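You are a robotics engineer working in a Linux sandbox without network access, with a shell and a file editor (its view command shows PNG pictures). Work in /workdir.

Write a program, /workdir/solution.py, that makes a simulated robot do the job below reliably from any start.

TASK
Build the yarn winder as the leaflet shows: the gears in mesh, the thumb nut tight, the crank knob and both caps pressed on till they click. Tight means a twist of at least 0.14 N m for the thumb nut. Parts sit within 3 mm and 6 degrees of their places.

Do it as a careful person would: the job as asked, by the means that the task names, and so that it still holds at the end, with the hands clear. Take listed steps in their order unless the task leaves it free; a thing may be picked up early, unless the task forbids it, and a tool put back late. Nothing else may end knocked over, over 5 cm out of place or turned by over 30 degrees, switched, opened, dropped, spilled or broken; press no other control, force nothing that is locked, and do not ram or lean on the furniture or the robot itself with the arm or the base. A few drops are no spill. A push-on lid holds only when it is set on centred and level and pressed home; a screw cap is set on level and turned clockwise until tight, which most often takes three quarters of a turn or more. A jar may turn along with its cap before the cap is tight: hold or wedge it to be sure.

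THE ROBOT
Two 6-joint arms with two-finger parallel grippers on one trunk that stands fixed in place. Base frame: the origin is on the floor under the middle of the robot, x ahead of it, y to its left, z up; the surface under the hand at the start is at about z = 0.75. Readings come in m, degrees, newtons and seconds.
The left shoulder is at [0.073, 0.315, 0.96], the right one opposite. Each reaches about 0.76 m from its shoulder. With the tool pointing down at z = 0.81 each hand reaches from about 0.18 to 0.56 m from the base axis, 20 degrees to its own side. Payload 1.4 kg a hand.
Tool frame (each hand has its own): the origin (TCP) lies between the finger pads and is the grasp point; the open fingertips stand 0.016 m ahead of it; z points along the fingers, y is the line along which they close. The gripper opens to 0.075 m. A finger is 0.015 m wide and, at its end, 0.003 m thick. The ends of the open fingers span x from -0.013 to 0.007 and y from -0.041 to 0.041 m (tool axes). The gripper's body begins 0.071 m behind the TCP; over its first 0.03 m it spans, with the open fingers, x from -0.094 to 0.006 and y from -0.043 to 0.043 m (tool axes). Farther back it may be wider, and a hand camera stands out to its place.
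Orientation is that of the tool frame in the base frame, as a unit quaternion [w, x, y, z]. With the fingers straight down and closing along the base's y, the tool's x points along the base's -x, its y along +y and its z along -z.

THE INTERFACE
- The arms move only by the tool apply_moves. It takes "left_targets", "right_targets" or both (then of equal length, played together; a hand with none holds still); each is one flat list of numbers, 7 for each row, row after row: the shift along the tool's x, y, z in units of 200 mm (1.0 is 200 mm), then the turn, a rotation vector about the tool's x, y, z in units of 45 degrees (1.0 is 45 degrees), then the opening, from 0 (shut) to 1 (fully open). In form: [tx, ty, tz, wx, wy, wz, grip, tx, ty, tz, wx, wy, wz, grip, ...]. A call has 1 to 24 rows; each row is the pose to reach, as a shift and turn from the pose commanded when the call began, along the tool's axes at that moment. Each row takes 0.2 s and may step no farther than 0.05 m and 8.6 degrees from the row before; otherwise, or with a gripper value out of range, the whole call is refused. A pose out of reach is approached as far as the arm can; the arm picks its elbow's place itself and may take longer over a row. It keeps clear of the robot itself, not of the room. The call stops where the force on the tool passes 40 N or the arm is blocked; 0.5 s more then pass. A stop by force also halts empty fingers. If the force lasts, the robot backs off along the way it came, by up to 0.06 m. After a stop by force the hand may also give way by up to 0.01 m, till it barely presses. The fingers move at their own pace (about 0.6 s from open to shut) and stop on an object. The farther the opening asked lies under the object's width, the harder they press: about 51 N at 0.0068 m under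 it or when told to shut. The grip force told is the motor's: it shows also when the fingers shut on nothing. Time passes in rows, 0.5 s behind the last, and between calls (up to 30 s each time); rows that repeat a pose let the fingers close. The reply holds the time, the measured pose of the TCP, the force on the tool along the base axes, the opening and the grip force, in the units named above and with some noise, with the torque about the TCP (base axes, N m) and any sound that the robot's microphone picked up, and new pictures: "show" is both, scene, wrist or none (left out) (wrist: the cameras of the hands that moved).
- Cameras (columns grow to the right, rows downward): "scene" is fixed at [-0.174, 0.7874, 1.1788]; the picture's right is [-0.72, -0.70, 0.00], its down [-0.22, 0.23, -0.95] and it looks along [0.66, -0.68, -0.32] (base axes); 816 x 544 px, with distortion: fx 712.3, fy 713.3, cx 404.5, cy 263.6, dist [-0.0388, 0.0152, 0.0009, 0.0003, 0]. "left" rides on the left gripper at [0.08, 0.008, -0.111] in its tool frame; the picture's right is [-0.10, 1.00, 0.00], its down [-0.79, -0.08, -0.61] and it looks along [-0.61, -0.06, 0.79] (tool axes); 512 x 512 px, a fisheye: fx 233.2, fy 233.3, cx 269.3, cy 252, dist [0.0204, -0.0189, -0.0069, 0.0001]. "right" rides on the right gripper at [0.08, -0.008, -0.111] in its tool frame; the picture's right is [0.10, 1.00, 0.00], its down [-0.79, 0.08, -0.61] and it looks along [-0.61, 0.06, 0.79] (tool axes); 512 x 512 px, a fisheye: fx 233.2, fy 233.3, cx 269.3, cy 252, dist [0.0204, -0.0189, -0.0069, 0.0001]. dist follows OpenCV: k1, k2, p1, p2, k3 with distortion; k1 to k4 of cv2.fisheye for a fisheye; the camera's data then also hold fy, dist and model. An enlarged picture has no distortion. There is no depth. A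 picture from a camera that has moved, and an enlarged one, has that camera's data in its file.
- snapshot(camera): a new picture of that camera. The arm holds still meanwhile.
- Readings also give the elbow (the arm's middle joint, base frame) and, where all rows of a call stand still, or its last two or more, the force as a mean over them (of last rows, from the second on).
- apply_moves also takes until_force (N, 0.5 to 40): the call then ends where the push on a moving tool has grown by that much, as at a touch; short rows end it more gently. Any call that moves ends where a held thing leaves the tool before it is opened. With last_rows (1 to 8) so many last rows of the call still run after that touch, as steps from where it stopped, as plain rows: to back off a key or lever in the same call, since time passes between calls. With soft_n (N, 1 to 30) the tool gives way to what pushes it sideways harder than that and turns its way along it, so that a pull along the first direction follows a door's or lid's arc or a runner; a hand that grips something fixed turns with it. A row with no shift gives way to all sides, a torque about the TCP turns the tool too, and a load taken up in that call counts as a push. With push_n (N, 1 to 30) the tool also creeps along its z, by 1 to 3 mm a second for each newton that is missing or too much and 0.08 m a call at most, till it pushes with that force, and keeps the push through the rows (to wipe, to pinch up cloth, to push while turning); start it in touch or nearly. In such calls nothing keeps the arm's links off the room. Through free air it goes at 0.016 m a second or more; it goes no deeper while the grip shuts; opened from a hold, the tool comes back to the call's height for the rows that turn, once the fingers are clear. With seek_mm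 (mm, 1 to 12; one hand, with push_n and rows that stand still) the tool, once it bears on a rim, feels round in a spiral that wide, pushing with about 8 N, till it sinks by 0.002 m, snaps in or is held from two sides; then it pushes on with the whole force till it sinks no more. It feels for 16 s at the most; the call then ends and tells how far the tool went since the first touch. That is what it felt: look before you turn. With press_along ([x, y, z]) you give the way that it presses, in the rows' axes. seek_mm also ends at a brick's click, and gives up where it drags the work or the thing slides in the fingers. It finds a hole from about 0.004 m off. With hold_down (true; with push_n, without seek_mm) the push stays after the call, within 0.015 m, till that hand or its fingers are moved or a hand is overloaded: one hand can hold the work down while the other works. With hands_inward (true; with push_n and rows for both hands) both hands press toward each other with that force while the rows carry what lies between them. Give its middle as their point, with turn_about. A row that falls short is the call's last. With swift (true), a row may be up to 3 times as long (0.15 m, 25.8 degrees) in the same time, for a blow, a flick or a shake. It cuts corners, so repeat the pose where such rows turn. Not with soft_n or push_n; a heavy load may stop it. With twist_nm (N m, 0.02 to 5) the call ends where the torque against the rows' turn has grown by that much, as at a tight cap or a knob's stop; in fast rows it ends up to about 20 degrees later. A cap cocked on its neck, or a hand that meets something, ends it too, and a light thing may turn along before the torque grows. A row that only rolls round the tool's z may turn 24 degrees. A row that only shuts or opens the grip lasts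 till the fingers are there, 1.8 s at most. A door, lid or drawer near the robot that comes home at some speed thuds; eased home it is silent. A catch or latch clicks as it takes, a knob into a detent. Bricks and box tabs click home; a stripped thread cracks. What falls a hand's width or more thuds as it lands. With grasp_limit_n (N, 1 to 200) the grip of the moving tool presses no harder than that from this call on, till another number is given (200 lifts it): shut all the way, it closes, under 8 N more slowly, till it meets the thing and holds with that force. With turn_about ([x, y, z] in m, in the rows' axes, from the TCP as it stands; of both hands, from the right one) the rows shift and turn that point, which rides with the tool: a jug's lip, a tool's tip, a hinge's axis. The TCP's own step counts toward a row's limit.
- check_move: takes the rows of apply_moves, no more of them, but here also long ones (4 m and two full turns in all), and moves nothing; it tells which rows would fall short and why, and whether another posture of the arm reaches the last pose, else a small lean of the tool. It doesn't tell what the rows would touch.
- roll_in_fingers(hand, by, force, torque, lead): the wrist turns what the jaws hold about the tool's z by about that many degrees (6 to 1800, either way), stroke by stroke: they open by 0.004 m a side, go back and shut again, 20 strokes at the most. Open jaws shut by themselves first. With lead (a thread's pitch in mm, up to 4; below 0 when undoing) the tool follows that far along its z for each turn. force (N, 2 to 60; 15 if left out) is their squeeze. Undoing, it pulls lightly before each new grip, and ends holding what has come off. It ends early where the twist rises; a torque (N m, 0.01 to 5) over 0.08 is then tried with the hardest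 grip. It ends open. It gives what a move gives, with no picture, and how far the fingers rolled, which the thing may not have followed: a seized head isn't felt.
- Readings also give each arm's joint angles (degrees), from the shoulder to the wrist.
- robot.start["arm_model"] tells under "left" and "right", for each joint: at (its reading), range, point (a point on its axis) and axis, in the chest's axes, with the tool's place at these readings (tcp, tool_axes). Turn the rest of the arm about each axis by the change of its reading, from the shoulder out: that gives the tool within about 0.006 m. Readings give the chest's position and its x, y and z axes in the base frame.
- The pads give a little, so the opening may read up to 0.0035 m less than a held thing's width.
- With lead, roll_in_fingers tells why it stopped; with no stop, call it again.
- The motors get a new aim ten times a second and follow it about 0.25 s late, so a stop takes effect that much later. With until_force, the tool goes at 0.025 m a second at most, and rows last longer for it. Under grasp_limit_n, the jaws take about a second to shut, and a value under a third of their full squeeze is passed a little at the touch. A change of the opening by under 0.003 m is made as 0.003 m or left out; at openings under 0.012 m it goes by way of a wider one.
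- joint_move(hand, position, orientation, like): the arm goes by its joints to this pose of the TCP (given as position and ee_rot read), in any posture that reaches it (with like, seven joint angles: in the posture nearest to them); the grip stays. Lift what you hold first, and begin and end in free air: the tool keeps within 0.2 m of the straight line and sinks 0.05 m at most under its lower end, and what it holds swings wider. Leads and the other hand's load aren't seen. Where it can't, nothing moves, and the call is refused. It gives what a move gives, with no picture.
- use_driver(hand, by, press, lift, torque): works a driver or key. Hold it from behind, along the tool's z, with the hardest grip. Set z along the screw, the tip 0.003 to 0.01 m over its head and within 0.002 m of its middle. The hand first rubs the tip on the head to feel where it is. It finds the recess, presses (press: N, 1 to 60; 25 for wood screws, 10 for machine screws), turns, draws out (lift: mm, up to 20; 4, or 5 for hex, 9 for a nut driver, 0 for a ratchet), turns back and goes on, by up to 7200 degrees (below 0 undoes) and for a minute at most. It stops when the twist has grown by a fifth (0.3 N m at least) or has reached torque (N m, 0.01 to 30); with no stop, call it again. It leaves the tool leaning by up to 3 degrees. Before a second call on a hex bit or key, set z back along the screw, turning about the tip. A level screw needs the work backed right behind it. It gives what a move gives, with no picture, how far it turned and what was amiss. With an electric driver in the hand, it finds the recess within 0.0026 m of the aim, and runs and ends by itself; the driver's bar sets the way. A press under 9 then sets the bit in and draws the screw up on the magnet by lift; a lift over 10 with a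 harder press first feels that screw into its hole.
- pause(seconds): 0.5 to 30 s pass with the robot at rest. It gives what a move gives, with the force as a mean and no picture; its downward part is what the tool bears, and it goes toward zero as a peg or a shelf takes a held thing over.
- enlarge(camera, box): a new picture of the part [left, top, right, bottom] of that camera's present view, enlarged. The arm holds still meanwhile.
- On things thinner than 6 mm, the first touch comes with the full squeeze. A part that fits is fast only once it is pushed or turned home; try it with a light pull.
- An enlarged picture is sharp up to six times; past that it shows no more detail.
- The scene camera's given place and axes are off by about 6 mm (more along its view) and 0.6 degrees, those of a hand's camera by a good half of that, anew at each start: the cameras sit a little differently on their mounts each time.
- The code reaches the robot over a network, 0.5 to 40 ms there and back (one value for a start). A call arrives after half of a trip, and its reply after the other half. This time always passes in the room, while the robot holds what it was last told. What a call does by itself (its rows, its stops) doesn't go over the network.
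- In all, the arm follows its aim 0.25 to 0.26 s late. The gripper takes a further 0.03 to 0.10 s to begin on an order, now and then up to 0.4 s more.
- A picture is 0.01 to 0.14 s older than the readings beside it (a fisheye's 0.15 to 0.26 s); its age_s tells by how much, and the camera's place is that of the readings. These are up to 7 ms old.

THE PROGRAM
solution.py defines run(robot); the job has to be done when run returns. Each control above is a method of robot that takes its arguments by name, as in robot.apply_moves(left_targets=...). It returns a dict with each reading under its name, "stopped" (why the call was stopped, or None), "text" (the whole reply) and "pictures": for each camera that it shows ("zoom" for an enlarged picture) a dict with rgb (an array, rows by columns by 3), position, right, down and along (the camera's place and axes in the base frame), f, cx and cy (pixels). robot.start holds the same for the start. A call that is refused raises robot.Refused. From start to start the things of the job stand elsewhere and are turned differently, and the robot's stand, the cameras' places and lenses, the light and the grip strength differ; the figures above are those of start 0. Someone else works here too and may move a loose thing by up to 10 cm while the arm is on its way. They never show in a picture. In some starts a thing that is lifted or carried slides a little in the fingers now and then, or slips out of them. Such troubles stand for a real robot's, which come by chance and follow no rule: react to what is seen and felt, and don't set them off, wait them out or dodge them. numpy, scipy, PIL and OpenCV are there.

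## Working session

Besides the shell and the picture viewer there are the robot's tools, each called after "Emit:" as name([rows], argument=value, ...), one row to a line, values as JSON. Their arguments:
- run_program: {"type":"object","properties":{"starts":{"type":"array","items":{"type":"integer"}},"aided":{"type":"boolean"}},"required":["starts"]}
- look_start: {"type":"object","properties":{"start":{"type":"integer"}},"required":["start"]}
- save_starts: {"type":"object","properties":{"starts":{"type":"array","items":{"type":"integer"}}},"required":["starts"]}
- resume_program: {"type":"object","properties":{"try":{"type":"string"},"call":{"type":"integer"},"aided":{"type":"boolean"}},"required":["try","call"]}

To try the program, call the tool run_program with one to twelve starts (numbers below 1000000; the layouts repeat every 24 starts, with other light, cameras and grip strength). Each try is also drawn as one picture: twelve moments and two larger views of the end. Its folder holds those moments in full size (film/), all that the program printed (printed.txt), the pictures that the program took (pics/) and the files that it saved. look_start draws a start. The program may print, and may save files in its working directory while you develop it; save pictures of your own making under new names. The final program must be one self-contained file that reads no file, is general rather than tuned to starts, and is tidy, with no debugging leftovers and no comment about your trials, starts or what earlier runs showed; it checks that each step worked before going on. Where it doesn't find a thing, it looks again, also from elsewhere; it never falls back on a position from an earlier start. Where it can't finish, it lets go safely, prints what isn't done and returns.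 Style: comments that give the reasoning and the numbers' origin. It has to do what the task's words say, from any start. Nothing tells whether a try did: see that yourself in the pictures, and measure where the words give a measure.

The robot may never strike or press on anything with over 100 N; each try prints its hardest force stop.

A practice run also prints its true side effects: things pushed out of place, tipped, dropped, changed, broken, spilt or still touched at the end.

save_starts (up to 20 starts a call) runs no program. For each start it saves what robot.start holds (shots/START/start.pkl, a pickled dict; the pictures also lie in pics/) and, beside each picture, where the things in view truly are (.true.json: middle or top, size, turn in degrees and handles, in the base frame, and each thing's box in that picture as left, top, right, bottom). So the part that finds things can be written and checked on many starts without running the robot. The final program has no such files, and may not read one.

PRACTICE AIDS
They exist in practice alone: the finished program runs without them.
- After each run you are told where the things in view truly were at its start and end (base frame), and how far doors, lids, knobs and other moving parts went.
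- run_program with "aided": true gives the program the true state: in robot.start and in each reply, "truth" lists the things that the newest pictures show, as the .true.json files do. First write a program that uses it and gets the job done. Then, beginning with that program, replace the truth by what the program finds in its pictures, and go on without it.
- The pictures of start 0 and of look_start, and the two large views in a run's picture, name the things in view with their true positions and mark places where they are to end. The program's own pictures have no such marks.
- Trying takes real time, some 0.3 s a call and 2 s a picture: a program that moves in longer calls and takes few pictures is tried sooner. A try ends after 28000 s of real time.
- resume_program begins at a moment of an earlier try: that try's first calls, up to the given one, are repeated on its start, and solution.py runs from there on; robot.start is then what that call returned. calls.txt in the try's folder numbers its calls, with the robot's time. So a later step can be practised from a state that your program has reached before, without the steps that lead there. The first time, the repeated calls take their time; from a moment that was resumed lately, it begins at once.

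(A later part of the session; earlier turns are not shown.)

```bash
cd /workdir; cat src/j_job.py
```

```text
# ---------------------------------------------------------------- the job

ATTEMPTS = 6
THREAD = 1.25 * MM  # the pitch of M8


class Job(Bench):
    attempt, random = 0, np.random.default_rng(0)

    def seat_stop(self, part):
        T, tolls = self.base.pose @ self.seat(part), 0.
        if part is SMALL:  # only whole teeth keep it in mesh
            tolls = np.where(abs(wrap(part.spins, part.pitch)) < 1e-6, 0, np.inf)
        if part is LARGE:  # its pin should end where an arm can put the knob on, and away from the spindle
            pins = apply(T @ spin(part.spins), np.r_[PIN, 0] * MM)
            reach = np.min([norm((pins - arm.cal.chain.foot)[:, :2]) for arm in self.arms], 0)
            tolls = 15 * (reach - max(reach.min(), .48)).clip(0) + .3 * (1 + np.cos(part.spins))
        return Stop(part, T, self.arms, self.obstacles(part), tolls, (SEATS[part][2] + 18) * MM)

    def spare_stops(self, part):
        return spare_stops(part, self.arms, self.fixtures, self.obstacles(part))

    def sight_held(self, arm, spread):
        """Measure how the part sits in the fingers."""
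        part = arm.part
        view = arm.enlarge(apply(arm.held, part.bulk.hull))
        tool = view.pose @ inv(arm.cal.eye)
        T, share = part.model.fit(tool @ arm.hold, [view], spread, frame=tool @ pose(p=PAD))
        if part.flip is not None:
            flipped, better = part.model.fit(T @ part.flip, [view], spread, frame=tool @ pose(p=PAD))
            if better > .4: say(' flipped?', share, better)  #DBG
            if better > max(share + .15, .65):
                arm.hold = inv(tool) @ flipped
                raise Trouble('the %s is the other way up' % part.name)
        say(' held', mm(inv(tool @ pose(p=PAD)) @ T @ inv(arm.hold) @ pose(p=PAD)), share); shot(view, part.shape, T)  #DBG
        if share < .3:
            raise Trouble('the %s has shifted in the fingers' % part.name)
        arm.hold = inv(tool) @ T

    def reach_for(self, part, T, costs):
        """Put open fingers round a part by the cheapest hold, after a last look from just above it.
        Returns the arm, the part's pose as seen, the hold and its width."""
        if self.attempt:  # vary the hold after one has failed
            costs = costs + self.random.normal(0, .4, costs.shape[:3] + (1,))
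        side, grip, lean, heading = np.unravel_index(costs.argmin(), costs.shape)
        if costs.min() == np.inf:
            raise Trouble('neither arm can handle the %s as it lies' % part.name)
        arm, hold, width = self.arms[side], part.holds[grip, lean, heading], part.widths[grip]
        say('grasp', part.name, arm.name, grip, LEANS[lean] / DEG, costs.min())  #DBG
        arm.grip = (width + JAW_ROOM) / GRIP_MAX
        self.move(arm, backed_off(T @ hold, HOVER))
        view = arm.enlarge(apply(T, part.bulk.hull))
        seen, share = part.model.fit(T, [view], within(2.5, (1, 1, 3)), self.blinds(part))
        say(' lies', mm(inv(T) @ seen), share); shot(view, part.shape, seen)  #DBG
        if share < .2:
            raise Trouble('the %s is not where it was' % part.name)
        if arm.arrive(seen @ hold, 1.2 * MM, HOVER) > 4 * MM:
            raise Trouble('the fingers do not get round the %s' % part.name)
        return arm, seen, hold, width

    def grasp(self, part, costs):
        arm, seen, hold, width = self.reach_for(part, self.places[part], costs)
        arm.clicked = False
        arm.set_grip(0)
        say(' gripped', (arm.tool - seen @ hold)[:3, 3] * 1e3, arm.opening * 1e3, width * 1e3)  #DBG
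        if not -4.5 * MM < arm.opening - width < 2 * MM:  # the pads give by up to 3.5 mm
            raise Trouble('the fingers have missed the %s' % part.name)
        # Closing turns the part square to the pads and moves it to the middle between them.
        local, centre = inv(arm.tool) @ seen, apply(hold, PAD)
        turn = turn_onto(local[:3, :3] @ hold[:3, 1], EY) @ local[:3, :3]
        arm.part, arm.width, arm.hold = part, width, pose(turn, apply(local, centre) * [1, 0, 1] - turn @ centre)
        arm.origin = arm.tool
        del self.places[part]
        return arm

    def let_go(self, arm):
        """Open the fingers, and raise them until nothing is left between them."""
        if arm.part:
            self.places[arm.part] = arm.held
        arm.part = None
        arm.set_grip(arm.opening + JAW_ROOM + 1.5 * MM)
        tools = backed_off(arm.tool, np.arange(HOVER, .16, .01))
        angles, slack = arm.cal.solve(tools)
        gaps = clearances(arm.balls(angles, 0), self.obstacles()).min(1)
        enough = (gaps > 8 * MM) | np.r_[slack[1:] < -3 * DEG, True]
        arm.glide(tools[enough.argmax()], step=.012, rest=2)

    def set_down(self, arm, tool):
        self.move(arm, shifted(tool, 15 * MM * EZ))
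        arm.descend(tool, 12 * MM, apply(tool @ arm.hold, arm.part.shape.middle), 1)
        say(' set down', mm(inv(tool @ arm.hold) @ arm.held))  #DBG
        self.let_go(arm)

    def fetch(self, part):
        """Take a part by a hold with which it can be put on. Where no such hold is to be had, set it down
        in between: turned, or where the other arm reaches it. Returns the arm and the seat to aim for."""
        for _ in range(5):
            if part not in self.places:
                raise Trouble('the %s is nowhere to be seen' % part.name)
            start, seat = Stop(part, self.places[part], self.arms, self.obstacles(part)), self.seat_stop(part)
            costs, stops = route(part, start, seat, lambda: self.spare_stops(part))
            arm = self.grasp(part, costs)
            arm.glide(shifted(arm.tool, HOVER * EZ), step=.012, rest=2)
            self.sight_held(arm, within((2, .7, 2), (1.5, 4, 1.5)))
            cost, T, stop = min(((*stop.offer(arm), stop) for stop in stops), key=lambda offer: offer[0] + offer[2].to_go)
            if cost + stop.to_go == np.inf:
                raise Trouble('the %s sits badly in the fingers' % part.name)
            if stop is seat:
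                return arm, inv(self.base.pose) @ T
            say(' via', T[:3, 3], T[:3, 2], cost)  #DBG
            self.set_down(arm, T @ inv(arm.hold))
            self.find(part)
        raise Trouble('the %s cannot be turned the right way' % part.name)

    def line_up(self, arm, seat, height):
        """Hover the part that high over its seat, and measure both from there. Seats are in the base's frame."""
        part, mate = arm.part, MATES.get(arm.part)
        for _ in range(3):
            goal = self.base.pose @ seat @ pose(p=height * EZ) @ inv(arm.hold)
            if norm((arm.tool - goal)[:2, 3]) > .02:
                self.move(arm, goal)
            else:
                arm.descend(goal, 9 * MM)
            self.sight_held(arm, within((2, .5, 2), (1, 4, 1)))
            views = self.sight_base(arm, seat[:3, 3] + (height - 10 * MM) * EZ)
            if mate:  # it may have turned since it was put on
                T, share = mate.model.fit(self.base.pose @ self.mounted[mate], views, within(.4, (.3, .3, mate.pitch / DEG / 6)), self.blinds(mate))
                say(' mate', mm(inv(self.base.pose @ self.mounted[mate]) @ T), share)  #DBG
                if share > .45:
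                    self.mounted[mate] = spin(yaw_of(inv(self.base.pose) @ T), self.mounted[mate][:3, 3])
            # Of the turns in which it fits, take the one nearest to how it hangs.
            seat, repeat = self.seat(part), part.pitch if part is SMALL else part.period
            hangs = yaw_of(inv(self.base.pose @ seat) @ arm.held)
            seat = seat @ spin(hangs - wrap(hangs, repeat) if part in (MEDIUM, SMALL, PLATE, TALL, LOW) else hangs)
            off = untwist(inv(self.base.pose @ seat @ pose(p=height * EZ)) @ arm.held)
            if norm(off[:3]) < 5 * MM and norm(off[3:]) < 3 * DEG:
                break
        return seat

    def peck(self, arm, seat):
        """Dab the part on its peg, each time at the likeliest spot that is left, until it sinks.
        Returns the seat as the arm has felt it.

        The first dab is 3 mm off on purpose: it tells how high the part stays when it misses. Dabs may
        nudge the work, so after ten of them it is measured anew, and the next ones are firmer."""
        entry = SEATS[arm.part][3] * MM
        cells, untried = grid((-.006, .0061), (-.006, .0061), .25 * MM, 0), 1
        for firmness in (1, 1.5, 2, 2):
            seat = self.line_up(arm, seat, entry + 8 * MM)
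            over = self.base.pose @ seat @ pose(p=(entry - 1 * MM) * EZ)
            ray = unit((arm.tool @ arm.cal.eye - over)[:3, 3])
            along = unit(ray * FLAT)
            across = np.cross(along, EZ)
            force = firmness * max(2.5, 8 * MM / arm.give(over[:3, 3]))  # enough to sink plainly
            force = min(force, arm.firmest(over[:3, 3]))
            spot, trim, top, untried = 3 * MM * across, np.zeros(3), -3 * MM, untried ** .5
            for count in range(11):
                arm.descend(shifted(over @ inv(arm.hold), spot + trim), 9 * MM, over[:3, 3], force)
                off = (arm.held - over)[:3, 3]
                say('   peck along/side/z', np.array([off @ along, off @ across, off[2]]) * 1e3, np.array([spot @ along, spot @ across]) * 1e3, force, said(arm))  #DBG
                if norm(off * FLAT) > 8 * MM:  # it has slid off beside the peg
                    break
                if off[2] < top - 1.4 * MM:
                    return shifted(self.base.pose @ seat, off * FLAT)
                top = max(top, off[2])
                trim -= .8 * (off - spot) * FLAT
                if count:
                    untried *= 1 - .9 * np.exp(-(norm((cells - off) * FLAT) / .8e-3) ** 4)
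                # The camera judges distance less well than direction, and a wrong distance shows in the height.
                miss = cells - 1.5 * top * ray[2] * ray
                belief = (1 + ((miss @ along / (.6e-3 + 1.8e-3 * ray @ along)) ** 2 + (miss @ across / .6e-3) ** 2) / 4) ** -3
                spot = cells.reshape(-1, 3)[cv2.GaussianBlur(belief * untried, (0, 0), 2).argmax()]
            arm.glide(shifted(arm.tool, (12 * MM - off[2]) * EZ), step=.008)
        raise Trouble('the %s does not find its peg' % arm.part.name)

    def lower(self, arm, seat, height, force):
        """Press the part toward that height over its seat. Returns how high it is then."""
        now = (arm.held - seat)[2, 3]
        while True:  # in stages, since the force grows with the way that the part fails to follow
            stage = max(height, now - (8 if now > (SEATS[arm.part][3] - 7) * MM else 20) * MM)
            arm.press(shifted(seat @ inv(arm.hold), np.outer([(now + stage) / 2, stage], EZ)), seat[:3, 3], force)
            now = (arm.held - seat)[2, 3]
            say('   lower', stage * 1e3, force, mm(inv(seat) @ arm.held), said(arm))  #DBG
            if stage == height:
                return now
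            if now > stage + 5 * MM:
                raise Trouble('the %s sticks on its way down' % arm.part.name)

    def push_home(self, arm, seat):
        """Bring a part that is on its peg down as far as this hold allows, and let go of it."""
        part = arm.part
        if part in (MEDIUM, SMALL, PLATE):  # if it lands on its mate's teeth or corners, try it turned a little
            for turn in np.array([0, 1, -1, 2, -2, 3]) * part.pitch / 6:
                if self.lower(arm, seat @ spin(turn), 3 * MM, 3) < 6.5 * MM:
                    break
                self.lower(arm, seat @ spin(turn), 16 * MM, 0)
            seat = seat @ spin(turn)
        height = self.lower(arm, seat, 7 * MM * (part is NUT), 3.5)
        # Push fits take up to 25 N, and the joints' friction swallows about 5 N more.
        for force in range(8, 37 if part in CLICKING else 25, 4):
            home = arm.clicked if part in CLICKING else height < 1.5 * MM or part is NUT
            if home or not arm.pulse(shifted(seat @ inv(arm.hold), max(height - 1 * MM, 0) * EZ), seat[:3, 3], force):
                break
            height = (arm.held - seat)[2, 3]
            say('   pulse', force, mm(inv(seat) @ arm.held), said(arm))  #DBG
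        if arm.clicked:
            self.fastened.add(part)
        self.lower(arm, seat, max(height, 0), 0)
        self.let_go(arm)

    def press_again(self, part):
        """Take a part that sits too high on its peg from as nearly above as can be, and push it home."""
        costs = Stop(part, self.places[part], self.arms, self.obstacles(part)).costs + own_costs(part)
        arm = self.grasp(part, costs + 8 * (1 - np.cos(LEANS))[:, None])
        self.push_home(arm, spin(yaw_of(arm.held), (*arm.held[:2, 3], (self.base.pose @ self.seat(part))[2, 3])))

    def plan_stroke(self):
        """The arm and the hold that can turn the nut furthest in one go, its first heading and its sweep."""
        headings, best = np.arange(0, 360, 10) * DEG, (-np.inf,)
        seat, obstacles = self.base.pose @ self.seat(NUT), self.obstacles(NUT)
        for arm, lean in itertools.product(self.arms, np.arange(-20, 71, 10) * DEG):
            hold = pose(tool_axes(0, lean), 9.5 * MM * EZ) @ pose(p=-PAD)
            costs = pose_costs(arm, seat @ spin(headings) @ hold, NUT.widths[0] + JAW_ROOM, obstacles, HOVER)
            for first, steps in itertools.product(range(36), (3, 6, 9, 12, 15)):
                worth = 2.5 * np.log(steps) - costs[first - np.arange(steps + 1)].max()
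                if worth > best[0]:
                    best = worth, arm, spin(headings[first]) @ hold, steps * 10 * DEG
        if best[0] == -np.inf:
            raise Trouble('neither arm can turn the thumb nut')
        return best[1:]

    def stroke(self, arm, start, sweep, height):
        """Turn the gripped nut clockwise by at most sweep. Returns how far it went, and whether it is tight.

        The wrist's springs serve as a torque wrench: turning freely, the tool trails its aim by about
        0.5 degrees, and each further degree is 0.175 N m. Near the end each step leads by only 4 degrees,
        which limits the twist to 0.6 N m. A lag of 2.5 degrees is over twice the twist that is asked for.
        The hand then leans on the base, so that the table holds it; if it turns along even so, the nut
        has taken more than the 0.14 N m that a lag of 1.3 degrees stands for, and can be turned no further."""
        seat = self.seat(NUT)[:3, 3]
        axis, angle, lag, stalls = apply(self.base.pose, seat), 0, 0, 0

        def tool(turn):
            return pose(p=axis) @ spin(-turn) @ pose(p=-axis) @ start

        while angle < sweep - 3 * DEG and stalls < 2:
            left = height - THREAD * angle / (2 * np.pi)
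            near = lag > 1.3 * DEG or left < .6 * MM
            aim = min(angle + (4 if near else 15 if left < 2.5 * MM else 30) * DEG, sweep + 1 * DEG)
            arm.press(tool(np.linspace(angle, aim, 5)[1:]), axis, min(12 if left < .6 * MM else 5, arm.firmest(axis)))
            lag = yaw_of(arm.tool @ inv(tool(aim)))
            angle, stalled = aim - lag, lag > 2.5 * DEG
            if left < 1.5 * MM: say('     ', aim / DEG, lag / DEG, arm.firmest(axis), said(arm))  #DBG
            if lag > 1.3 * DEG and left < 1.2 * MM and not stalled:
                before = self.base.pose
                arm.press(tool(angle), axis, 0)
                self.sight_base(arm, seat + 10 * MM * EZ)
                stalled = yaw_of(before @ inv(self.base.pose)) > 1 * DEG
            stalls = stalls + 1 if stalled else 0
        arm.press(tool(angle), axis, 0)
        return angle, stalls == 2

    def screw(self):
        """Turn the nut down in strokes until it is tight, and watch that it sinks meanwhile."""
        arm, hold, sweep = self.plan_stroke()
        say('screw', arm.name, np.arccos(-hold[2, 2]) / DEG, sweep / DEG)  #DBG
        height = (inv(self.base.pose) @ self.places[NUT] - self.seat(NUT))[2, 3]
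        turned, lowest = 0, height

        def tool(angle, lift=0.):
            return self.base.pose @ self.seat(NUT) @ spin(-angle, (height + lift) * EZ) @ hold

        arm.grip = (NUT.widths[0] + JAW_ROOM) / GRIP_MAX
        self.move(arm, tool(0, HOVER))
        for count in itertools.count():
            arm.descend(tool(0, 0 if count else 12 * MM), 5 * MM)
            if count % 3 == 0 or height < 1.2 * MM:  # the base creeps a little with each stroke
                views = self.sight_base(arm, self.seat(NUT)[:3, 3] + 10 * MM * EZ)
                seat = self.base.pose @ self.seat(NUT)
                T, share = fit_spin(NUT, shifted(seat, height * EZ), views[:1], within((.4, .4, 1.2), (1, 1, 6)), self.blinds(NUT))
                say('  nut', count, turned / DEG, height * 1e3, mm(inv(seat) @ T), share); shot(views[0], NUT.shape, T)  #DBG
                self.places[NUT], height = T, (T - seat)[2, 3]
                if height < lowest - .7 * MM:
                    turned, lowest = 0, height
                if share < .3 or height < -2.2 * MM or turned > 3 * 360 * DEG:
                    raise Trouble('the thumb nut does not go down')
                arm.arrive(tool(0), 1.2 * MM, 5 * MM if count else 12 * MM)
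            arm.set_grip(0)
            angle, tight = self.stroke(arm, tool(0), sweep, height)
            turned += angle
            height = max(height - THREAD * angle / (2 * np.pi), 0)
            if tight:
                self.fastened.add(NUT)
                return self.let_go(arm)
            arm.set_grip(NUT.widths[0] + JAW_ROOM)
            arm.follow(arm.motors(tool(np.linspace(angle, 0, 20), 4 * MM)))

    def make_room(self, part):
        """A slot close to the robot's own body leaves no room for the hand. In that case draw the
        base lengthwise by its cone, no further than needed."""
        home, own = self.base.pose, own_costs(part)
        rim = np.vstack([beads((x, -50, 10), (x, 50, 10), 5) for x in (-140, 140)])
        around = [(fixture.bulk, fixture.pose) for fixture in self.fixtures[1:]] + self.furniture
        around += [(other.bulk, T) for other, T in self.places.items()]
        options = []
        for shift in np.array([0, 20, -20, 30, -30, 40, -40]) * MM:
            self.base.pose = home @ pose(p=shift * EX)
            if not shift or clearances(placed_balls(self.base.pose[None], rim), around)[0, 1:].min() > 3 * MM:
                options.append(((own + self.seat_stop(part).putting()).min() + 3 * bool(shift) + abs(shift) / .02, shift))
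            self.base.pose = home
            if options[0][0] < 4:
                return
        shift = min(options)[1] * home[:3, 0]
        if not shift.any():
            return
        say('make room', options)  #DBG
        T, obstacles = home @ self.mounted[CONE], self.obstacles(CONE)
        costs = own_costs(CONE) + sum(Stop(CONE, shifted(T, way), self.arms, obstacles).costs for way in (0, shift))
        # A low hold cannot tip the base. From straight above, the cap would hide the cone.
        arm = self.reach_for(CONE, T, costs + 40 * CONE.holds[..., 2, 3] + 3 * (LEANS < 0)[:, None])[0]
        arm.set_grip(0)
        start = aim = arm.tool
        for _ in range(2):  # the soft arm trails under the drag
            aim = shifted(aim, shift - (arm.tool - start)[:3, 3] * FLAT)
            arm.glide(aim, step=.004, rest=3)
            say(' dragged', (arm.tool - start)[:3, 3] * 1e3)  #DBG
        self.base.pose = shifted(home, (arm.tool - start)[:3, 3] * FLAT)
        arm.glide(arm.tool, step=.004, rest=2)
        self.let_go(arm)
        self.look_around(part)

    def put_on(self, part):
        if part in (KNOB, PLATE):  # the gears may have turned by whole teeth, and with them the pin and the hexagon
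            mate = MATES[part]
            T = self.inspect(mate, self.mounted[mate])
            if T is not None:
                self.mounted[mate] = spin(yaw_of(T), self.mounted[mate][:3, 3])
        if part in (LOW, TALL):
            self.make_room(part)
        self.fastened.discard(part)
        arm, seat = self.fetch(part)
        tip, entry = SEATS[part][2:]
        if tip > entry:  # its wide opening passes over the spindle first
            seat = self.line_up(arm, seat, (tip + 8) * MM)
        self.push_home(arm, self.peck(arm, seat))

    def mount(self, part):
        """Put one part in its place, and make sure that it is there."""
        if part not in self.places or not self.on_peg(part, self.places[part]):
            self.put_on(part)
        if part is NUT and part not in self.fastened:
            self.screw()
        for second in (False, True):
            T = self.inspect(part, level(inv(self.base.pose) @ self.places[part]))
            if T is None or T[2, 2] < 0:
                raise Trouble('the %s is not on its peg the right way' % part.name)
            if abs((T - self.seat(part))[2, 3]) < 2.3 * MM and (part in self.fastened or part not in CLICKING):
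                del self.places[part]
                self.mounted[part] = spin(yaw_of(T), self.seat(part)[:3, 3])
                return
            self.places[part] = self.base.pose @ T
            if part is NUT:
                self.fastened.discard(part)
            elif not second:
                self.press_again(part)
        raise Trouble('the %s does not go home' % part.name)

    def on_peg(self, part, T):
        off = (T - self.base.pose @ self.seat(part))[:3, 3]
        return norm(off[:2]) < 4 * MM and off[2] < .85 * SEATS[part][3] * MM and T[2, 2] > .95

    def put_aside(self, arm, resort):
        """Get rid of a part: on a free spot, else where it came from, else on whatever is below it."""
        part = arm.part
        off = (arm.held - self.base.pose @ self.seat(part))[:3, 3]
        threaded = SEATS[part][2] * MM - off[2] if norm(off[:2]) < .02 else 0
        if resort < 2:
            arm.glide(shifted(arm.tool, (max(threaded, 0) + 15 * MM) * EZ), step=.012)
            offers = [] if resort else [stop.offer(arm) for stop in self.spare_stops(part)]
            cost, T = min(offers, key=lambda offer: offer[0], default=(np.inf, None))
            return self.set_down(arm, T @ inv(arm.hold) if cost < np.inf else arm.origin)
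        tools = shifted(arm.tool, -np.outer(np.arange(0, .4, .003), EZ))
        angles, slack = arm.cal.solve(tools)
        balls = np.concatenate([arm.balls(angles, arm.opening), placed_balls(tools @ arm.hold, part.balls)], 1)
        arm.glide(tools[((clearances(balls, self.obstacles()).min(1) < 0) | (slack < 0)).argmax()], step=.012)
        self.let_go(arm)

    def withdraw(self):
        """Get both hands empty and clear of the work, the busy one first."""
        for arm in sorted(self.arms, key=lambda arm: abs(arm.tool[1, 3]) - bool(arm.part)):
            for resort in range(4):
                try:
                    if arm.part and not self.on_peg(arm.part, arm.held):
                        self.put_aside(arm, resort)
                    elif arm.part or arm.tool[2, 3] < TABLE + .17:
                        self.let_go(arm)
                    self.park(arm)
                    break
                except Exception as trouble:
                    print('While withdrawing the %s hand: %s.' % (arm.name, trouble))

    def build(self):
        """Mount the parts in the leaflet's order. After any mishap, look at the whole table anew."""
        for part in PARTS:
            for self.attempt in range(ATTEMPTS * (part not in self.mounted)):
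                try:
                    if self.attempt or not self.fixtures:
                        self.withdraw()
                        self.look_around(part)
                    self.mount(part)
                    checkpoint(self, part.name)  #DBG
                    break
                except Exception as trouble:  # a failed check, a refused call, or a fit that had nothing to go on
                    print('While fitting the %s: %s.' % (part.name, trouble))
                    if STRICT: raise  #DBG
                    if not isinstance(trouble, Trouble): import traceback; print(traceback.format_exc())  #DBG
            if part not in self.mounted:
                return
```

```bash
cd /workdir; cat src/i_bench.py src/k_run.py src/g_arm.py
```

```text
# ---------------------------------------------------------------- knowing what is on the table

SURVEY = [  # for the left hand: x, y, z, heading, lean, sideways lean
    (.42, .42, .98, 15, 10, 0), (.48, .30, .97, 0, 25, 0), (.36, .24, .97, -10, 0, 20), (.36, .16, .97, -70, 10, 0),
    (.45, .06, .97, -30, 15, 0), (.40, .10, .97, 20, 15, 0), (.44, .16, .96, -20, 35, -15), (.33, .10, .97, -35, 5, 0),
    (.29, .33, .97, 10, 0, 0)]
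PARK = (.28, .47, 1., 30, 5, 0)
GAZE = np.array([.03, 0, .18])  # a point in the tool's frame that the camera sees well, clear of the fingers
SEARCH_ORDER = TALL, LOW, LARGE, MEDIUM, SMALL, CONE, PLATE, NUT, AXLE_CAP, CONE_CAP, KNOB  # plainest first


def station(arm, x, y, z, heading, lean, side):
    return pose(tool_axes(arm.side * heading * DEG, lean * DEG, arm.side * side * DEG), (x, arm.side * y, z))


def cube(middle, half):
    return middle + half * np.r_[np.eye(3), -np.eye(3)]


def level(T):
    """The pose turned upright by the least turn."""
    return pose(turn_onto(T[:3, 2], EZ) @ T[:3, :3], T[:3, 3])


class Bench:
    """The arms, and what their cameras have shown of the table."""

    def __init__(self, robot):
        self.robot = robot
        self.arms = [Arm(robot, name) for name in ('left', 'right')]
        self.fixtures, self.furniture = [], [(PLATFORM, pose())]
        self.places = {}   # where each loose part lies
        self.mounted = {}  # the parts that are home, in the base's frame
        self.fastened = set()  # those that were heard to click, or felt to be tight
        self.tours = 0

    @property
    def base(self):
        return self.fixtures[0]

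    def obstacles(self, without=None):
        placed = {**self.places, **{part: self.base.pose @ T for part, T in self.mounted.items()}}
        return ([(fixture.bulk, fixture.pose) for fixture in self.fixtures] + self.furniture
                + [(part.bulk, T) for part, T in placed.items() if part is not without])

    def blinds(self, without=None):
        """What may hide a part from a camera. The boards lie too low for that."""
        held = [(arm.part.bulk, arm.held) for arm in self.arms if arm.part not in (None, without)]
        return held + [(shape, T) for shape, T in self.obstacles(without) if shape is not BOARD_BULK]

    def assembly(self):
        """A model of the base with all that is on it."""
        def others(part):
            return [(other.bulk, T) for other, T in self.mounted.items() if other is not part]
        return Model(BASE, 'wood', others(None), [(part.shape, T, part.colour, others(part)) for part, T in self.mounted.items()])

    def seat(self, part):
        """Where a part belongs, in the base's frame."""
        at, height = SEATS[part][:2]
        T, mate = pose(p=np.r_[at, height] * MM), self.mounted.get(MATES.get(part))
        if part is KNOB:
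            return mate @ T
        if part is PLATE:
            return T @ spin(yaw_of(mate))
        if mate is not None:  # gears in mesh: a tooth of one faces a gap of the other
            toward = np.arctan2(*(T - mate)[1::-1, 3])
            return T @ spin(toward + np.pi + ((toward - yaw_of(mate)) / MATES[part].pitch - .5) * part.pitch)
        return T

    def park(self, arm):
        if norm((arm.tool - station(arm, *PARK))[:3, 3]) > .03:
            arm.travel(station(arm, *PARK), self.obstacles())
        if arm.astray:
            arm.rejoin()

    def move(self, arm, goal):
        """Bring a hand to a pose in free air, with the other one parked."""
        self.park(self.arms[arm.side > 0])
        arm.travel(backed_off(goal, 10 * MM), self.obstacles())
        arm.descend(goal, 10 * MM)

    def tour(self):
        """For each arm, wide pictures of the table from all its stations, which differ from tour to tour."""
        views, change = [], np.multiply((-.01, .03, .01, 12, -4, 0), (0, 1, -1)[self.tours % 3])
        self.tours += 1
        for arm in self.arms:
            self.park(arm)
        for arm in self.arms:
            arm.grip, own = 0, []
            for where in SURVEY:
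                arm.descend(station(arm, *where + change), 10 * MM, step=.035)
                own.append(arm.snapshot())
            arm.grip = .4
            arm.follow([station(arm, *PARK)], .035, rest=3)
            if not self.fixtures:
                arm.white = np.median([unit(table_colour(view)) for view in own], 0)
            for view in own:
                view.white = arm.white
            views.append(own)
        return views

    def visit(self, spot, count):
        """Bring a hand to that many poses from which its camera sees the spot, each from another side."""
        turns = tool_axes(np.arange(-105, 106, 15)[:, None] * DEG, np.arange(-20, 46, 13) * DEG).reshape(-1, 3, 3)
        tools, obstacles, options = pose(turns, spot - turns @ GAZE), self.obstacles(), []
        for arm in self.arms:
            eyes = (tools @ arm.cal.eye)[:, :3, 3]
            hidden = sum(shape.crossed(apply(inv(T), eyes), apply(inv(T), spot))[0] for shape, T in obstacles)
            costs = pose_costs(arm, tools, 0, obstacles, 20 * MM) + 3 * hidden
            options.append((np.sort(costs)[:30].clip(0, 20).mean() + 2 * norm(arm.tool[:3, 3] - spot), arm, eyes - spot, costs))
        _, arm, rays, costs = min(options, key=lambda option: option[0])
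        arm.grip = 0
        for _ in range(count if costs.min() < np.inf else 0):
            best = costs.argmin()
            self.move(arm, tools[best])
            yield arm
            costs += 5 * ramp(angle_between(rays, rays[best]), 45 * DEG, 0)

    def close_ups(self, spot, part):
        middle = np.r_[spot[:2], TABLE + 6 * MM + part.height / 2]
        field = np.r_[cube(middle, part.shape.radius + 8 * MM), cube(spot, part.shape.radius + 8 * MM)[[0, 1, 3, 4]]]
        return [arm.enlarge(field) for arm in self.visit(middle, 3)]

    def look_around(self, current):
        """Find the fixtures and every part that is not home yet; the current one may be on its peg.
        The first look also calibrates the arms."""
        left, right = self.tour()
        views, again = left + right, bool(self.fixtures)
        if again:
            self.find_fixtures_again(views)
        else:
            fixtures, share = calibrate(self.arms, (left, right))
            say('calibrated', share)  #DBG
            if share < .87 - .05 * self.tours:  # about 0.9 unless something was moved meanwhile
                for arm in self.arms:
                    arm.cal.x = 0 * arm.cal.x
                raise Trouble('the pictures of the table do not agree')
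            for arm in self.arms:
                arm.measure_eye()
            self.fixtures = fixtures
        holder = find_holder(views, self.fixtures[2])
        self.furniture = [(PLATFORM, pose()), (LEAFLET, find_leaflet(views)), (HOLDER_BULK, holder)]
        self.places = {part: holder @ T for part, T in HOLDER_SLOTS.items() if part not in self.mounted}
        plan = Plan(views, self.fixtures, self.blinds())
        seated = self.inspect(current, self.seat(current)) if again else None
        if seated is not None:
            self.places[current] = self.base.pose @ seated
        for part in SEARCH_ORDER:
            if part not in self.mounted and (part is not current or seated is None):
                self.find(part, plan.spots(part, [thing for thing in self.blinds(part) if thing[0] is not BASE_BULK]))

    def find_fixtures_again(self, views):
        for fixture, side in zip(self.fixtures, (0, 1, -1)):
            model = Model(BOARD, 'wood') if side else self.assembly()
            old = spin(yaw_of(fixture.pose), (*fixture.pose[:2, 3], TABLE))
            new = find_slab(views, 'board' if side else 'beech', fixture.bulk, side)[0]
            new = new @ spin(np.pi * (new[:3, 0] @ old[:3, 0] < 0))
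            fits = [model.fit(T, views, within((5, 5, .01), (.001, .001, 2))) for T in (old, new)]
            say(' fixture', [(mm(inv(old) @ T)[[0, 1, 5]], round(q, 2)) for T, q in fits])  #DBG
            fixture.pose = max(fits, key=lambda found: found[1])[0]

    def find(self, part, spots=()):
        """Look closely where a part is expected, then at the spots, until one place shows it well."""
        T, share, others = self.places.get(part), 0, self.blinds(part)
        for spot in ([] if T is None else [None]) + list(spots):
            if share > .6:
                break
            expected, spot = spot is None, apply(T, part.shape.middle) if spot is None else spot
            views = self.close_ups(spot, part)
            if views and expected:
                T = part.model.fit(T, views, within(1.5, 1.5), others)[0]
                share = fit_each(part.model, T, views, others)[1]
            if views and share <= .6:
                T, share = max((T, share), recognise(part, spot, views, self.fixtures, others), key=lambda found: found[1])
        say('found', part.name, share, judge(self, part, T))  #DBG
        self.places.pop(part, None)
        if share > .35:
            self.places[part] = settled(part, T, self.fixtures)

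    def sight_base(self, arm, spot):
        """Measure the base around a spot given in its frame, and return the two pictures. The arm's error
        differs from pose to pose by some millimetres, so only what is seen from one pose fits together."""
        spot, below = apply(self.base.pose, [spot, (*spot[:2], DECK * MM)])
        views = [arm.enlarge(cube(spot, .035)), arm.enlarge(cube(below, .1))]
        prior = shifted(level(self.base.pose), (TABLE - self.base.pose[2, 3]) * EZ)
        others = [(part.bulk, T) for part, T in self.places.items()] + [(arm.part.bulk, arm.held) for arm in self.arms if arm.part]
        for _ in range(2):
            T, share = self.assembly().fit(prior, views, within((3, 3, 1.5), (.15, .15, 1)), others, pose(p=below))
            if share > .7 or not self.follow_gears(T, views, others):
                break
        say(' base', (apply(T @ inv(self.base.pose), spot) - spot) * 1e3, rotvec(T[:3, :3] @ prior[:3, :3].T) / DEG, share); shot(views[0], BASE, T)  #DBG
        if share < .35:
            raise Trouble('the base is not where it was')
        self.base.pose = T
        return views

    def follow_gears(self, base, views, others, gears=(LARGE, MEDIUM, SMALL)):
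        """The gears turn a little when something is put on. Measure that; True if any has turned."""
        turned = False
        for gear in (gear for gear in gears if gear in self.mounted):
            old = self.mounted[gear]
            blinds = others + [(part.bulk, base @ T) for part, T in self.mounted.items() if part is not gear]
            fits = [gear.model.fit(base @ old @ spin(step * gear.pitch / 3), views, within(.7, (.3, .3, gear.pitch / DEG / 6)), blinds)
                    for step in (-1, 0, 1)]
            T, share = max(fits, key=lambda found: found[1])
            say(' gear', gear.name, mm(inv(base @ old) @ T), share)  #DBG
            if share > .45:
                turn = wrap(yaw_of(inv(base @ old) @ T), gear.pitch)
                self.mounted[gear], turned = old @ spin(turn), turned or abs(turn) > gear.pitch / 12
        if KNOB in self.mounted:
            self.mounted[KNOB] = self.seat(KNOB)
        return turned

    def inspect(self, part, T):
        """Measure a part that should be on its peg near T. Returns its pose in the base's frame, or None."""
        views, frames = [], []
        for arm in self.visit(apply(self.base.pose @ T, part.shape.middle), 2):
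            views.append(self.sight_base(arm, apply(T, part.shape.middle))[part is KNOB or bool(part.shape.radius > .035)])
            frames.append(self.base.pose)
        for view, frame in zip(views, frames):
            view.pose = self.base.pose @ inv(frame) @ view.pose
        if part is KNOB:
            self.follow_knob(views)
        others, fits = self.blinds(part), []
        for lift, turn in itertools.product((0, 5 * MM, 10 * MM), [pose()] + [part.flip] * (part is NUT)):
            start = self.base.pose @ pose(T[:3, :3], self.seat(part)[:3, 3] + lift * EZ) @ turn
            seen, share = fit_spin(part, start, views, within((.6, .6, 2), (1, 1, max(1, part.pitch / DEG / 5))), others)
            fits.append((seen, share - .06 * (turn[2, 2] < 0)))  # upside down is the less likely way
        seen, share = max(fits, key=lambda found: found[1])
        say(' inspected', part.name, mm(inv(self.base.pose @ self.seat(part)) @ seen), [round(f[1], 2) for f in fits]); shot(views[0], part.shape, seen)  #DBG
        return inv(self.base.pose) @ seen if share > .35 else None

    def follow_knob(self, views):
        """Putting the knob on may turn the large gear by whole teeth, which only the knob's place shows."""
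        gears, others = self.mounted[LARGE] @ spin(np.arange(36) * LARGE.pitch), self.blinds(KNOB)
        starts = self.base.pose @ gears @ inv(self.mounted[LARGE]) @ self.seat(KNOB)
        tries = sorted((KNOB.model.narrow_down(T, views, within((.6, 2, 2), 1), others) for T in starts), key=lambda found: -found[1])
        T, share = max((KNOB.model.fit(T, views, within(1, 1), others) for T, _ in tries[:4]), key=lambda found: found[1])
        if share > .35:
            x, y = (inv(self.base.pose) @ T - self.mounted[LARGE])[:2, 3]
            say(' knob turned', wrap(np.arctan2(y, x) - yaw_of(self.mounted[LARGE])) / DEG, share)  #DBG
            self.mounted[LARGE] = spin(np.arctan2(y, x), self.mounted[LARGE][:3, 3])
def run(robot):
    job = Job(robot)
    job.build()
    job.withdraw()
    missing = [part.name for part in PARTS if part not in job.mounted]
    print('Not fitted: %s.' % ', '.join(missing) if missing else 'The yarn winder is built.')
# ---------------------------------------------------------------- moving an arm

# Each joint is a spring between its aim and its reading, with dry friction. Both were measured
# by comparing aims, readings and the reported forces.
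STIFFNESS = np.array([80, 80, 80, 10, 10, 10])            # N m per radian
FRICTION = np.array([.15, .35, .2, .35, .25, .2]) * DEG  # how far each joint trails its aim
SWING = np.array([.45, 0, 0, 0, -.4, .3]) * DEG  # takes up the play of the joints that a vertical move leaves idle


def clearances(balls, obstacles):
    """For each set of balls: the least gap to the table and to each obstacle, up to 30 mm."""
    centres, radii = balls[..., :3].astype(np.float32), balls[..., 3].astype(np.float32)
    low, high = (centres - radii[..., None]).min((0, 1)), (centres + radii[..., None]).max((0, 1))
    gaps = [(centres[..., 2] - radii).min(1) - FLOOR]
    for shape, T in obstacles:
        corners = apply(T, shape.hull)
        if np.maximum(low - corners.max(0), corners.min(0) - high).max() < .03:
            X = apply(inv(T).astype(np.float32), centres)
            near = (abs(X - shape.middle) - (shape.high - shape.middle)).max(-1) - radii < .03
            gap = np.full(radii.shape, .03)
            gap[near] = shape.distance(X[near]) - radii[near]
            gaps.append(gap.min(1))
    return np.minimum(gaps, .03).T


def placed_balls(T, balls):
    X = apply(T, balls[:, :3])
    return np.concatenate([X, np.broadcast_to(balls[:, 3:], X.shape[:-1] + (1,))], -1)


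def backed_off(tools, distance):
    """The tool raised in the plane of its fingers, so that they slide along what lies between them."""
    y = tools[..., :3, 1]
    return shifted(tools, np.asarray(distance)[..., None] * unit(EZ - y[..., 2:] * y))


def paced(aims, start, step=.035):
    """Evenly spaced poses along the aims, at most step metres and 6.5 degrees apart."""
    aims = np.concatenate([[start], aims])
    moves = untwist(inv(aims[:-1]) @ aims[1:])
    lengths = np.maximum(norm(moves[:, :3]) / step, norm(moves[:, 3:]) / (6.5 * DEG)) + 1e-6
    ends = np.cumsum(lengths)
    marks = np.linspace(0, ends[-1], int(ends[-1]) + 2)[1:]
    return [blend(aims[k], aims[k + 1], 1 - (ends[k] - mark) / lengths[k]) for mark, k in zip(marks, np.searchsorted(ends, marks))]


class Arm:
    """One arm. read and aim are poses as the motors count them; all others are true poses."""

    def __init__(self, robot, name):
        self.robot, self.name, self.side = robot, name, 1 if name == 'left' else -1
        self.clicked = False
        self.note(robot.start)
        self.aim, self.grip = self.read, 1.
        told = View(robot.start['pictures'][name]).pose
        self.cal = Calibration(Chain(robot.start, name), inv(self.read) @ told)
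        self.white = np.ones(3)
        self.part = self.hold = self.width = None  # what it holds, its pose in the tool's frame, its width there
        self.origin = None  # where the tool was when it took that
        self.astray = False

    def note(self, reply):
        w, x, y, z = reply[self.name + '_ee_rot']
        self.read = pose(Rotation.from_quat([x, y, z, w]).as_matrix(), reply[self.name + '_position'])
        self.opening = reply[self.name + '_opening']
        self.clicked |= 'snap' in reply['text'] or 'click' in reply['text']
        self.reply = reply

    @property
    def angles(self):
        return self.cal.chain.solve(self.read)

    @property
    def tool(self):
        return self.cal.tool(self.angles)

    @property
    def held(self):
        return self.tool @ self.hold

    def motors(self, T):
        return self.cal.chain.tool(self.cal.solve(T)[0])

    def balls(self, angles, opening):
        """Balls that fill the hand and the forearm at each set of joint angles."""
        places, axes = self.cal.joints(angles)
        wrist = places[:, 4:5] + axes[:, 4:5] * np.array([0, .03, .055])[:, None]
        forearm = places[:, 3:4] + (places[:, 2:3] - places[:, 3:4]) * np.linspace(0, 1, 7)[:, None]
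        links = np.concatenate([wrist, forearm], 1)
        return np.concatenate([placed_balls(self.cal.tool(angles), hand_balls(opening)),
                               np.dstack([links, np.full(links.shape[:2], .045)])], 1)

    def play(self, aims):
        """Send the aims as rows. A row that fell short would end the call, so each is kept within reach."""
        aims = self.cal.chain.tool(self.cal.chain.nearest(np.array(aims), .7 * DEG, 8 * DEG))
        for first in range(0, len(aims), 24):
            chunk = aims[first:first + 24]
            rows = np.c_[untwist(inv(self.aim) @ chunk) / np.repeat([.2, 45 * DEG], 3), np.full(len(chunk), self.grip)]
            self.note(self.robot.apply_moves(**{self.name + '_targets': rows.ravel().tolist()}))
            watch(self, chunk)  #DBG
            # Where a call ends early, the commanded pose stays about where the tool is.
            stopped = self.reply['stopped'] or 'out of reach' in self.reply['text'] and 'out of reach'
            self.aim, self.astray = (self.read, True) if stopped else (chunk[-1], self.astray)
            if self.part and (self.opening < self.width / 2 or 'left the tool' in (stopped or '')):
                part, self.part = self.part, None
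                raise Trouble('the %s has slipped out' % part.name)
            if stopped:
                raise Trouble('the %s arm stopped (%s)' % (self.name, stopped))

    def follow(self, aims, step=.02, rest=1):
        """Go through the aims in rows of at most step metres and 7 degrees, then rest a few rows."""
        self.play(paced(aims, self.aim, step) + [aims[-1]] * rest)

    def rejoin(self):
        """After a stop the commanded pose is known only roughly; a move by the joints sets it anew."""
        x, y, z, w = Rotation.from_matrix(self.aim[:3, :3]).as_quat()
        self.note(self.robot.joint_move(hand=self.name, position=self.aim[:3, 3].tolist(), orientation=[w, x, y, z],
                                        like=self.reply[self.name + '_joint angles']))
        self.astray = False

    def glide(self, T, **options):
        """A short straight move. Friction stops each joint a little early, so the aim goes that much further."""
        goal = self.cal.solve(T)[0]
        lead = FRICTION * np.clip((goal - self.angles) / (.08 * DEG), -1, 1)
        self.follow([self.cal.chain.tool(goal + lead)], **options)

    def descend(self, T, height, point=None, force=0., step=.012):
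        """Come straight down on T from that height. Each joint arrives from the same side every
        time, so friction and play leave the same error every time, and a second try can allow for it."""
        top, over, end = self.cal.solve(backed_off(T, [height, height - 3 * MM, 0]))[0]
        lead = FRICTION * np.where(SWING, np.sign(SWING), np.sign(end - over))
        aims = self.cal.chain.tool(np.array([top - lead - SWING, over + lead, end + lead]))
        rows = paced(aims[:1], self.aim, step) + [aims[0]] + paced(aims[1:], aims[0], .004) + [aims[2]]
        if force:
            rows += paced([self.cal.chain.tool(end + lead + self.load(end, point, force))], aims[2], .003)
        self.play(rows + rows[-1:])

    def arrive(self, T, within, height=12 * MM):
        goal = T
        for _ in range(4):
            self.descend(goal, height)
            off = (self.tool - T)[:3, 3]
            if norm(off) < within:
                break
            goal = shifted(goal, -.8 * off.clip(-3 * MM, 3 * MM))
        return norm(off)

    def load(self, angles, point, force):
        """How far the aim has to lead each joint for the tool to press straight down through point."""
        places, axes = self.cal.joints(angles)
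        return -force * np.cross(axes, point - places)[:, 2] / STIFFNESS

    def give(self, point):
        """How far the point yields upward for each newton."""
        return self.load(self.angles, point, 1) ** 2 @ STIFFNESS

    def firmest(self, point):
        """The hardest lasting push through the point. A joint that trails its aim by over 11 degrees
        counts as blocked, and that ends the call."""
        return 8 * DEG / abs(self.load(self.angles, point, 1)).max()

    def press(self, tools, point, force):
        """Go through one pose or several, pressing down with that force."""
        angles = self.cal.solve(np.reshape(tools, (-1, 4, 4)))[0]
        self.follow([self.cal.chain.tool(a + self.load(a, point, force)) for a in angles], .008, rest=2)

    def pulse(self, T, point, force):
        """Press down hard and ease off again in one call; a call that ends under load counts as blocked.
        Returns False without pressing if a joint's spring would be wound up by over 20 degrees."""
        angles = self.cal.solve(T)[0]
        load = self.load(angles, point, 1)
        peak, (low, high) = angles + force * load, self.cal.chain.limits.T
        if abs(force * load).max() > 20 * DEG or (peak < low).any() or (peak > high).any():
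            return False
        forces = np.r_[np.linspace(3, force, 10), force, force, force, np.linspace(force, 3, 9), 3, 3]
        self.play(self.cal.chain.tool(angles + np.outer(forces, load)))
        return True

    def set_grip(self, opening):
        self.grip = float(np.clip(opening / GRIP_MAX, 0, 1))
        self.play([self.aim] * 4)

    def view(self, picture):
        """The camera's pose is taken from the arm's last reading. The one told with the picture
        strays from that by up to 2 mm, and the arm's moves go by the readings."""
        view = View(picture)
        view.angles, view.pose, view.white = self.angles, self.cal.camera(self.angles), self.white
        view.own = [(shape, inv(self.cal.eye)) for shape in (PALM, fingers(self.opening))]
        return view

    def snapshot(self):
        self.wide = self.view(self.robot.snapshot(camera=self.name)['pictures'][self.name])
        return self.wide

    def enlarge(self, points):
        """An enlarged picture that takes in the points, if they are in the camera's field."""
        u = self.wide.pixel(apply(inv(self.tool @ self.cal.eye), points))
        middle, half = (u.min(0) + u.max(0)) / 2, np.clip(np.ptp(u, axis=0).max() / 2 + 6, 43, 130)
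        box = np.clip(middle, half, 511 - half) + half * np.array([[-1], [1]])
        return self.view(self.robot.enlarge(camera=self.name, box=[int(v) for v in box.ravel()])['pictures']['zoom'])

    def measure_eye(self):
        """Find where the camera sits relative to the fingers, from a picture of them."""
        view = self.enlarge(apply(self.tool, np.array([(0, -40, 16), (0, 40, 16), (0, 0, -40)]) * MM))
        view.own = []
        guess = self.cal.mount @ twist(self.cal.x[18:])
        T, _ = Model(fingers(self.opening, 2), 'black').fit(view.pose @ inv(guess), [view], within(2, .25), frame=view.pose)
        self.cal.eye = inv(T) @ view.pose

    def travel(self, goal, obstacles):
        """Go up, across and down to a pose in free air. The way is kept as low as the obstacles
        allow, so that a part which slips out does not fall far."""
        def vertical(T, top):
            rises = np.linspace(0, top - T[2, 3], int((top - T[2, 3]) / .015) + 2)
            return self.cal.chain.nearest(shifted(self.motors(T), np.outer(rises, EZ)), 1 * DEG, 14 * DEG)

        ways = []
        for extra in np.arange(0, .25, .02):
            top = max(self.tool[2, 3], goal[2, 3]) + extra
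            up, down = vertical(self.tool, top), vertical(goal, top)[::-1]
            count = int(abs(up[-1] - down[0]) @ [.6, .6, .5, .3, .25, .13] / .015) + 2
            across = np.linspace(up[-1], down[0], count)
            for _ in range(6):  # swing out where the camera would pass too close to the shoulder
                room = self.cal.chain.room(across)
                if room.min() < min(room[0], room[-1], 15 * MM) - 1 * MM:
                    across += np.outer(np.sin(np.linspace(0, np.pi, count)), [0, 1, -1, 0, 0, 0]) * 6 * DEG
            way = np.r_[up, across, down]
            more = (placed_balls(self.cal.tool(way) @ self.hold, self.part.balls) if self.part
                    else self.balls(way, self.grip * GRIP_MAX))
            gaps = clearances(np.concatenate([self.balls(way, self.opening), more], 1), obstacles).min(1)
            if gaps.min() > min(gaps[0] - 2 * MM, gaps[-1] - 2 * MM, 6 * MM):
                ways.append((((1 - gaps / .025).clip(0) ** 2).sum() + 25 * extra, extra, way))
                if ways[-1][0] < 25 * (extra + .02):
                    break
        if not ways:
            raise Trouble('no clear way for the %s arm' % self.name)
        self.play(paced(self.cal.chain.tool(min(ways, key=lambda way: way[:2])[2]), self.aim) + [self.motors(goal)] * 2)
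```

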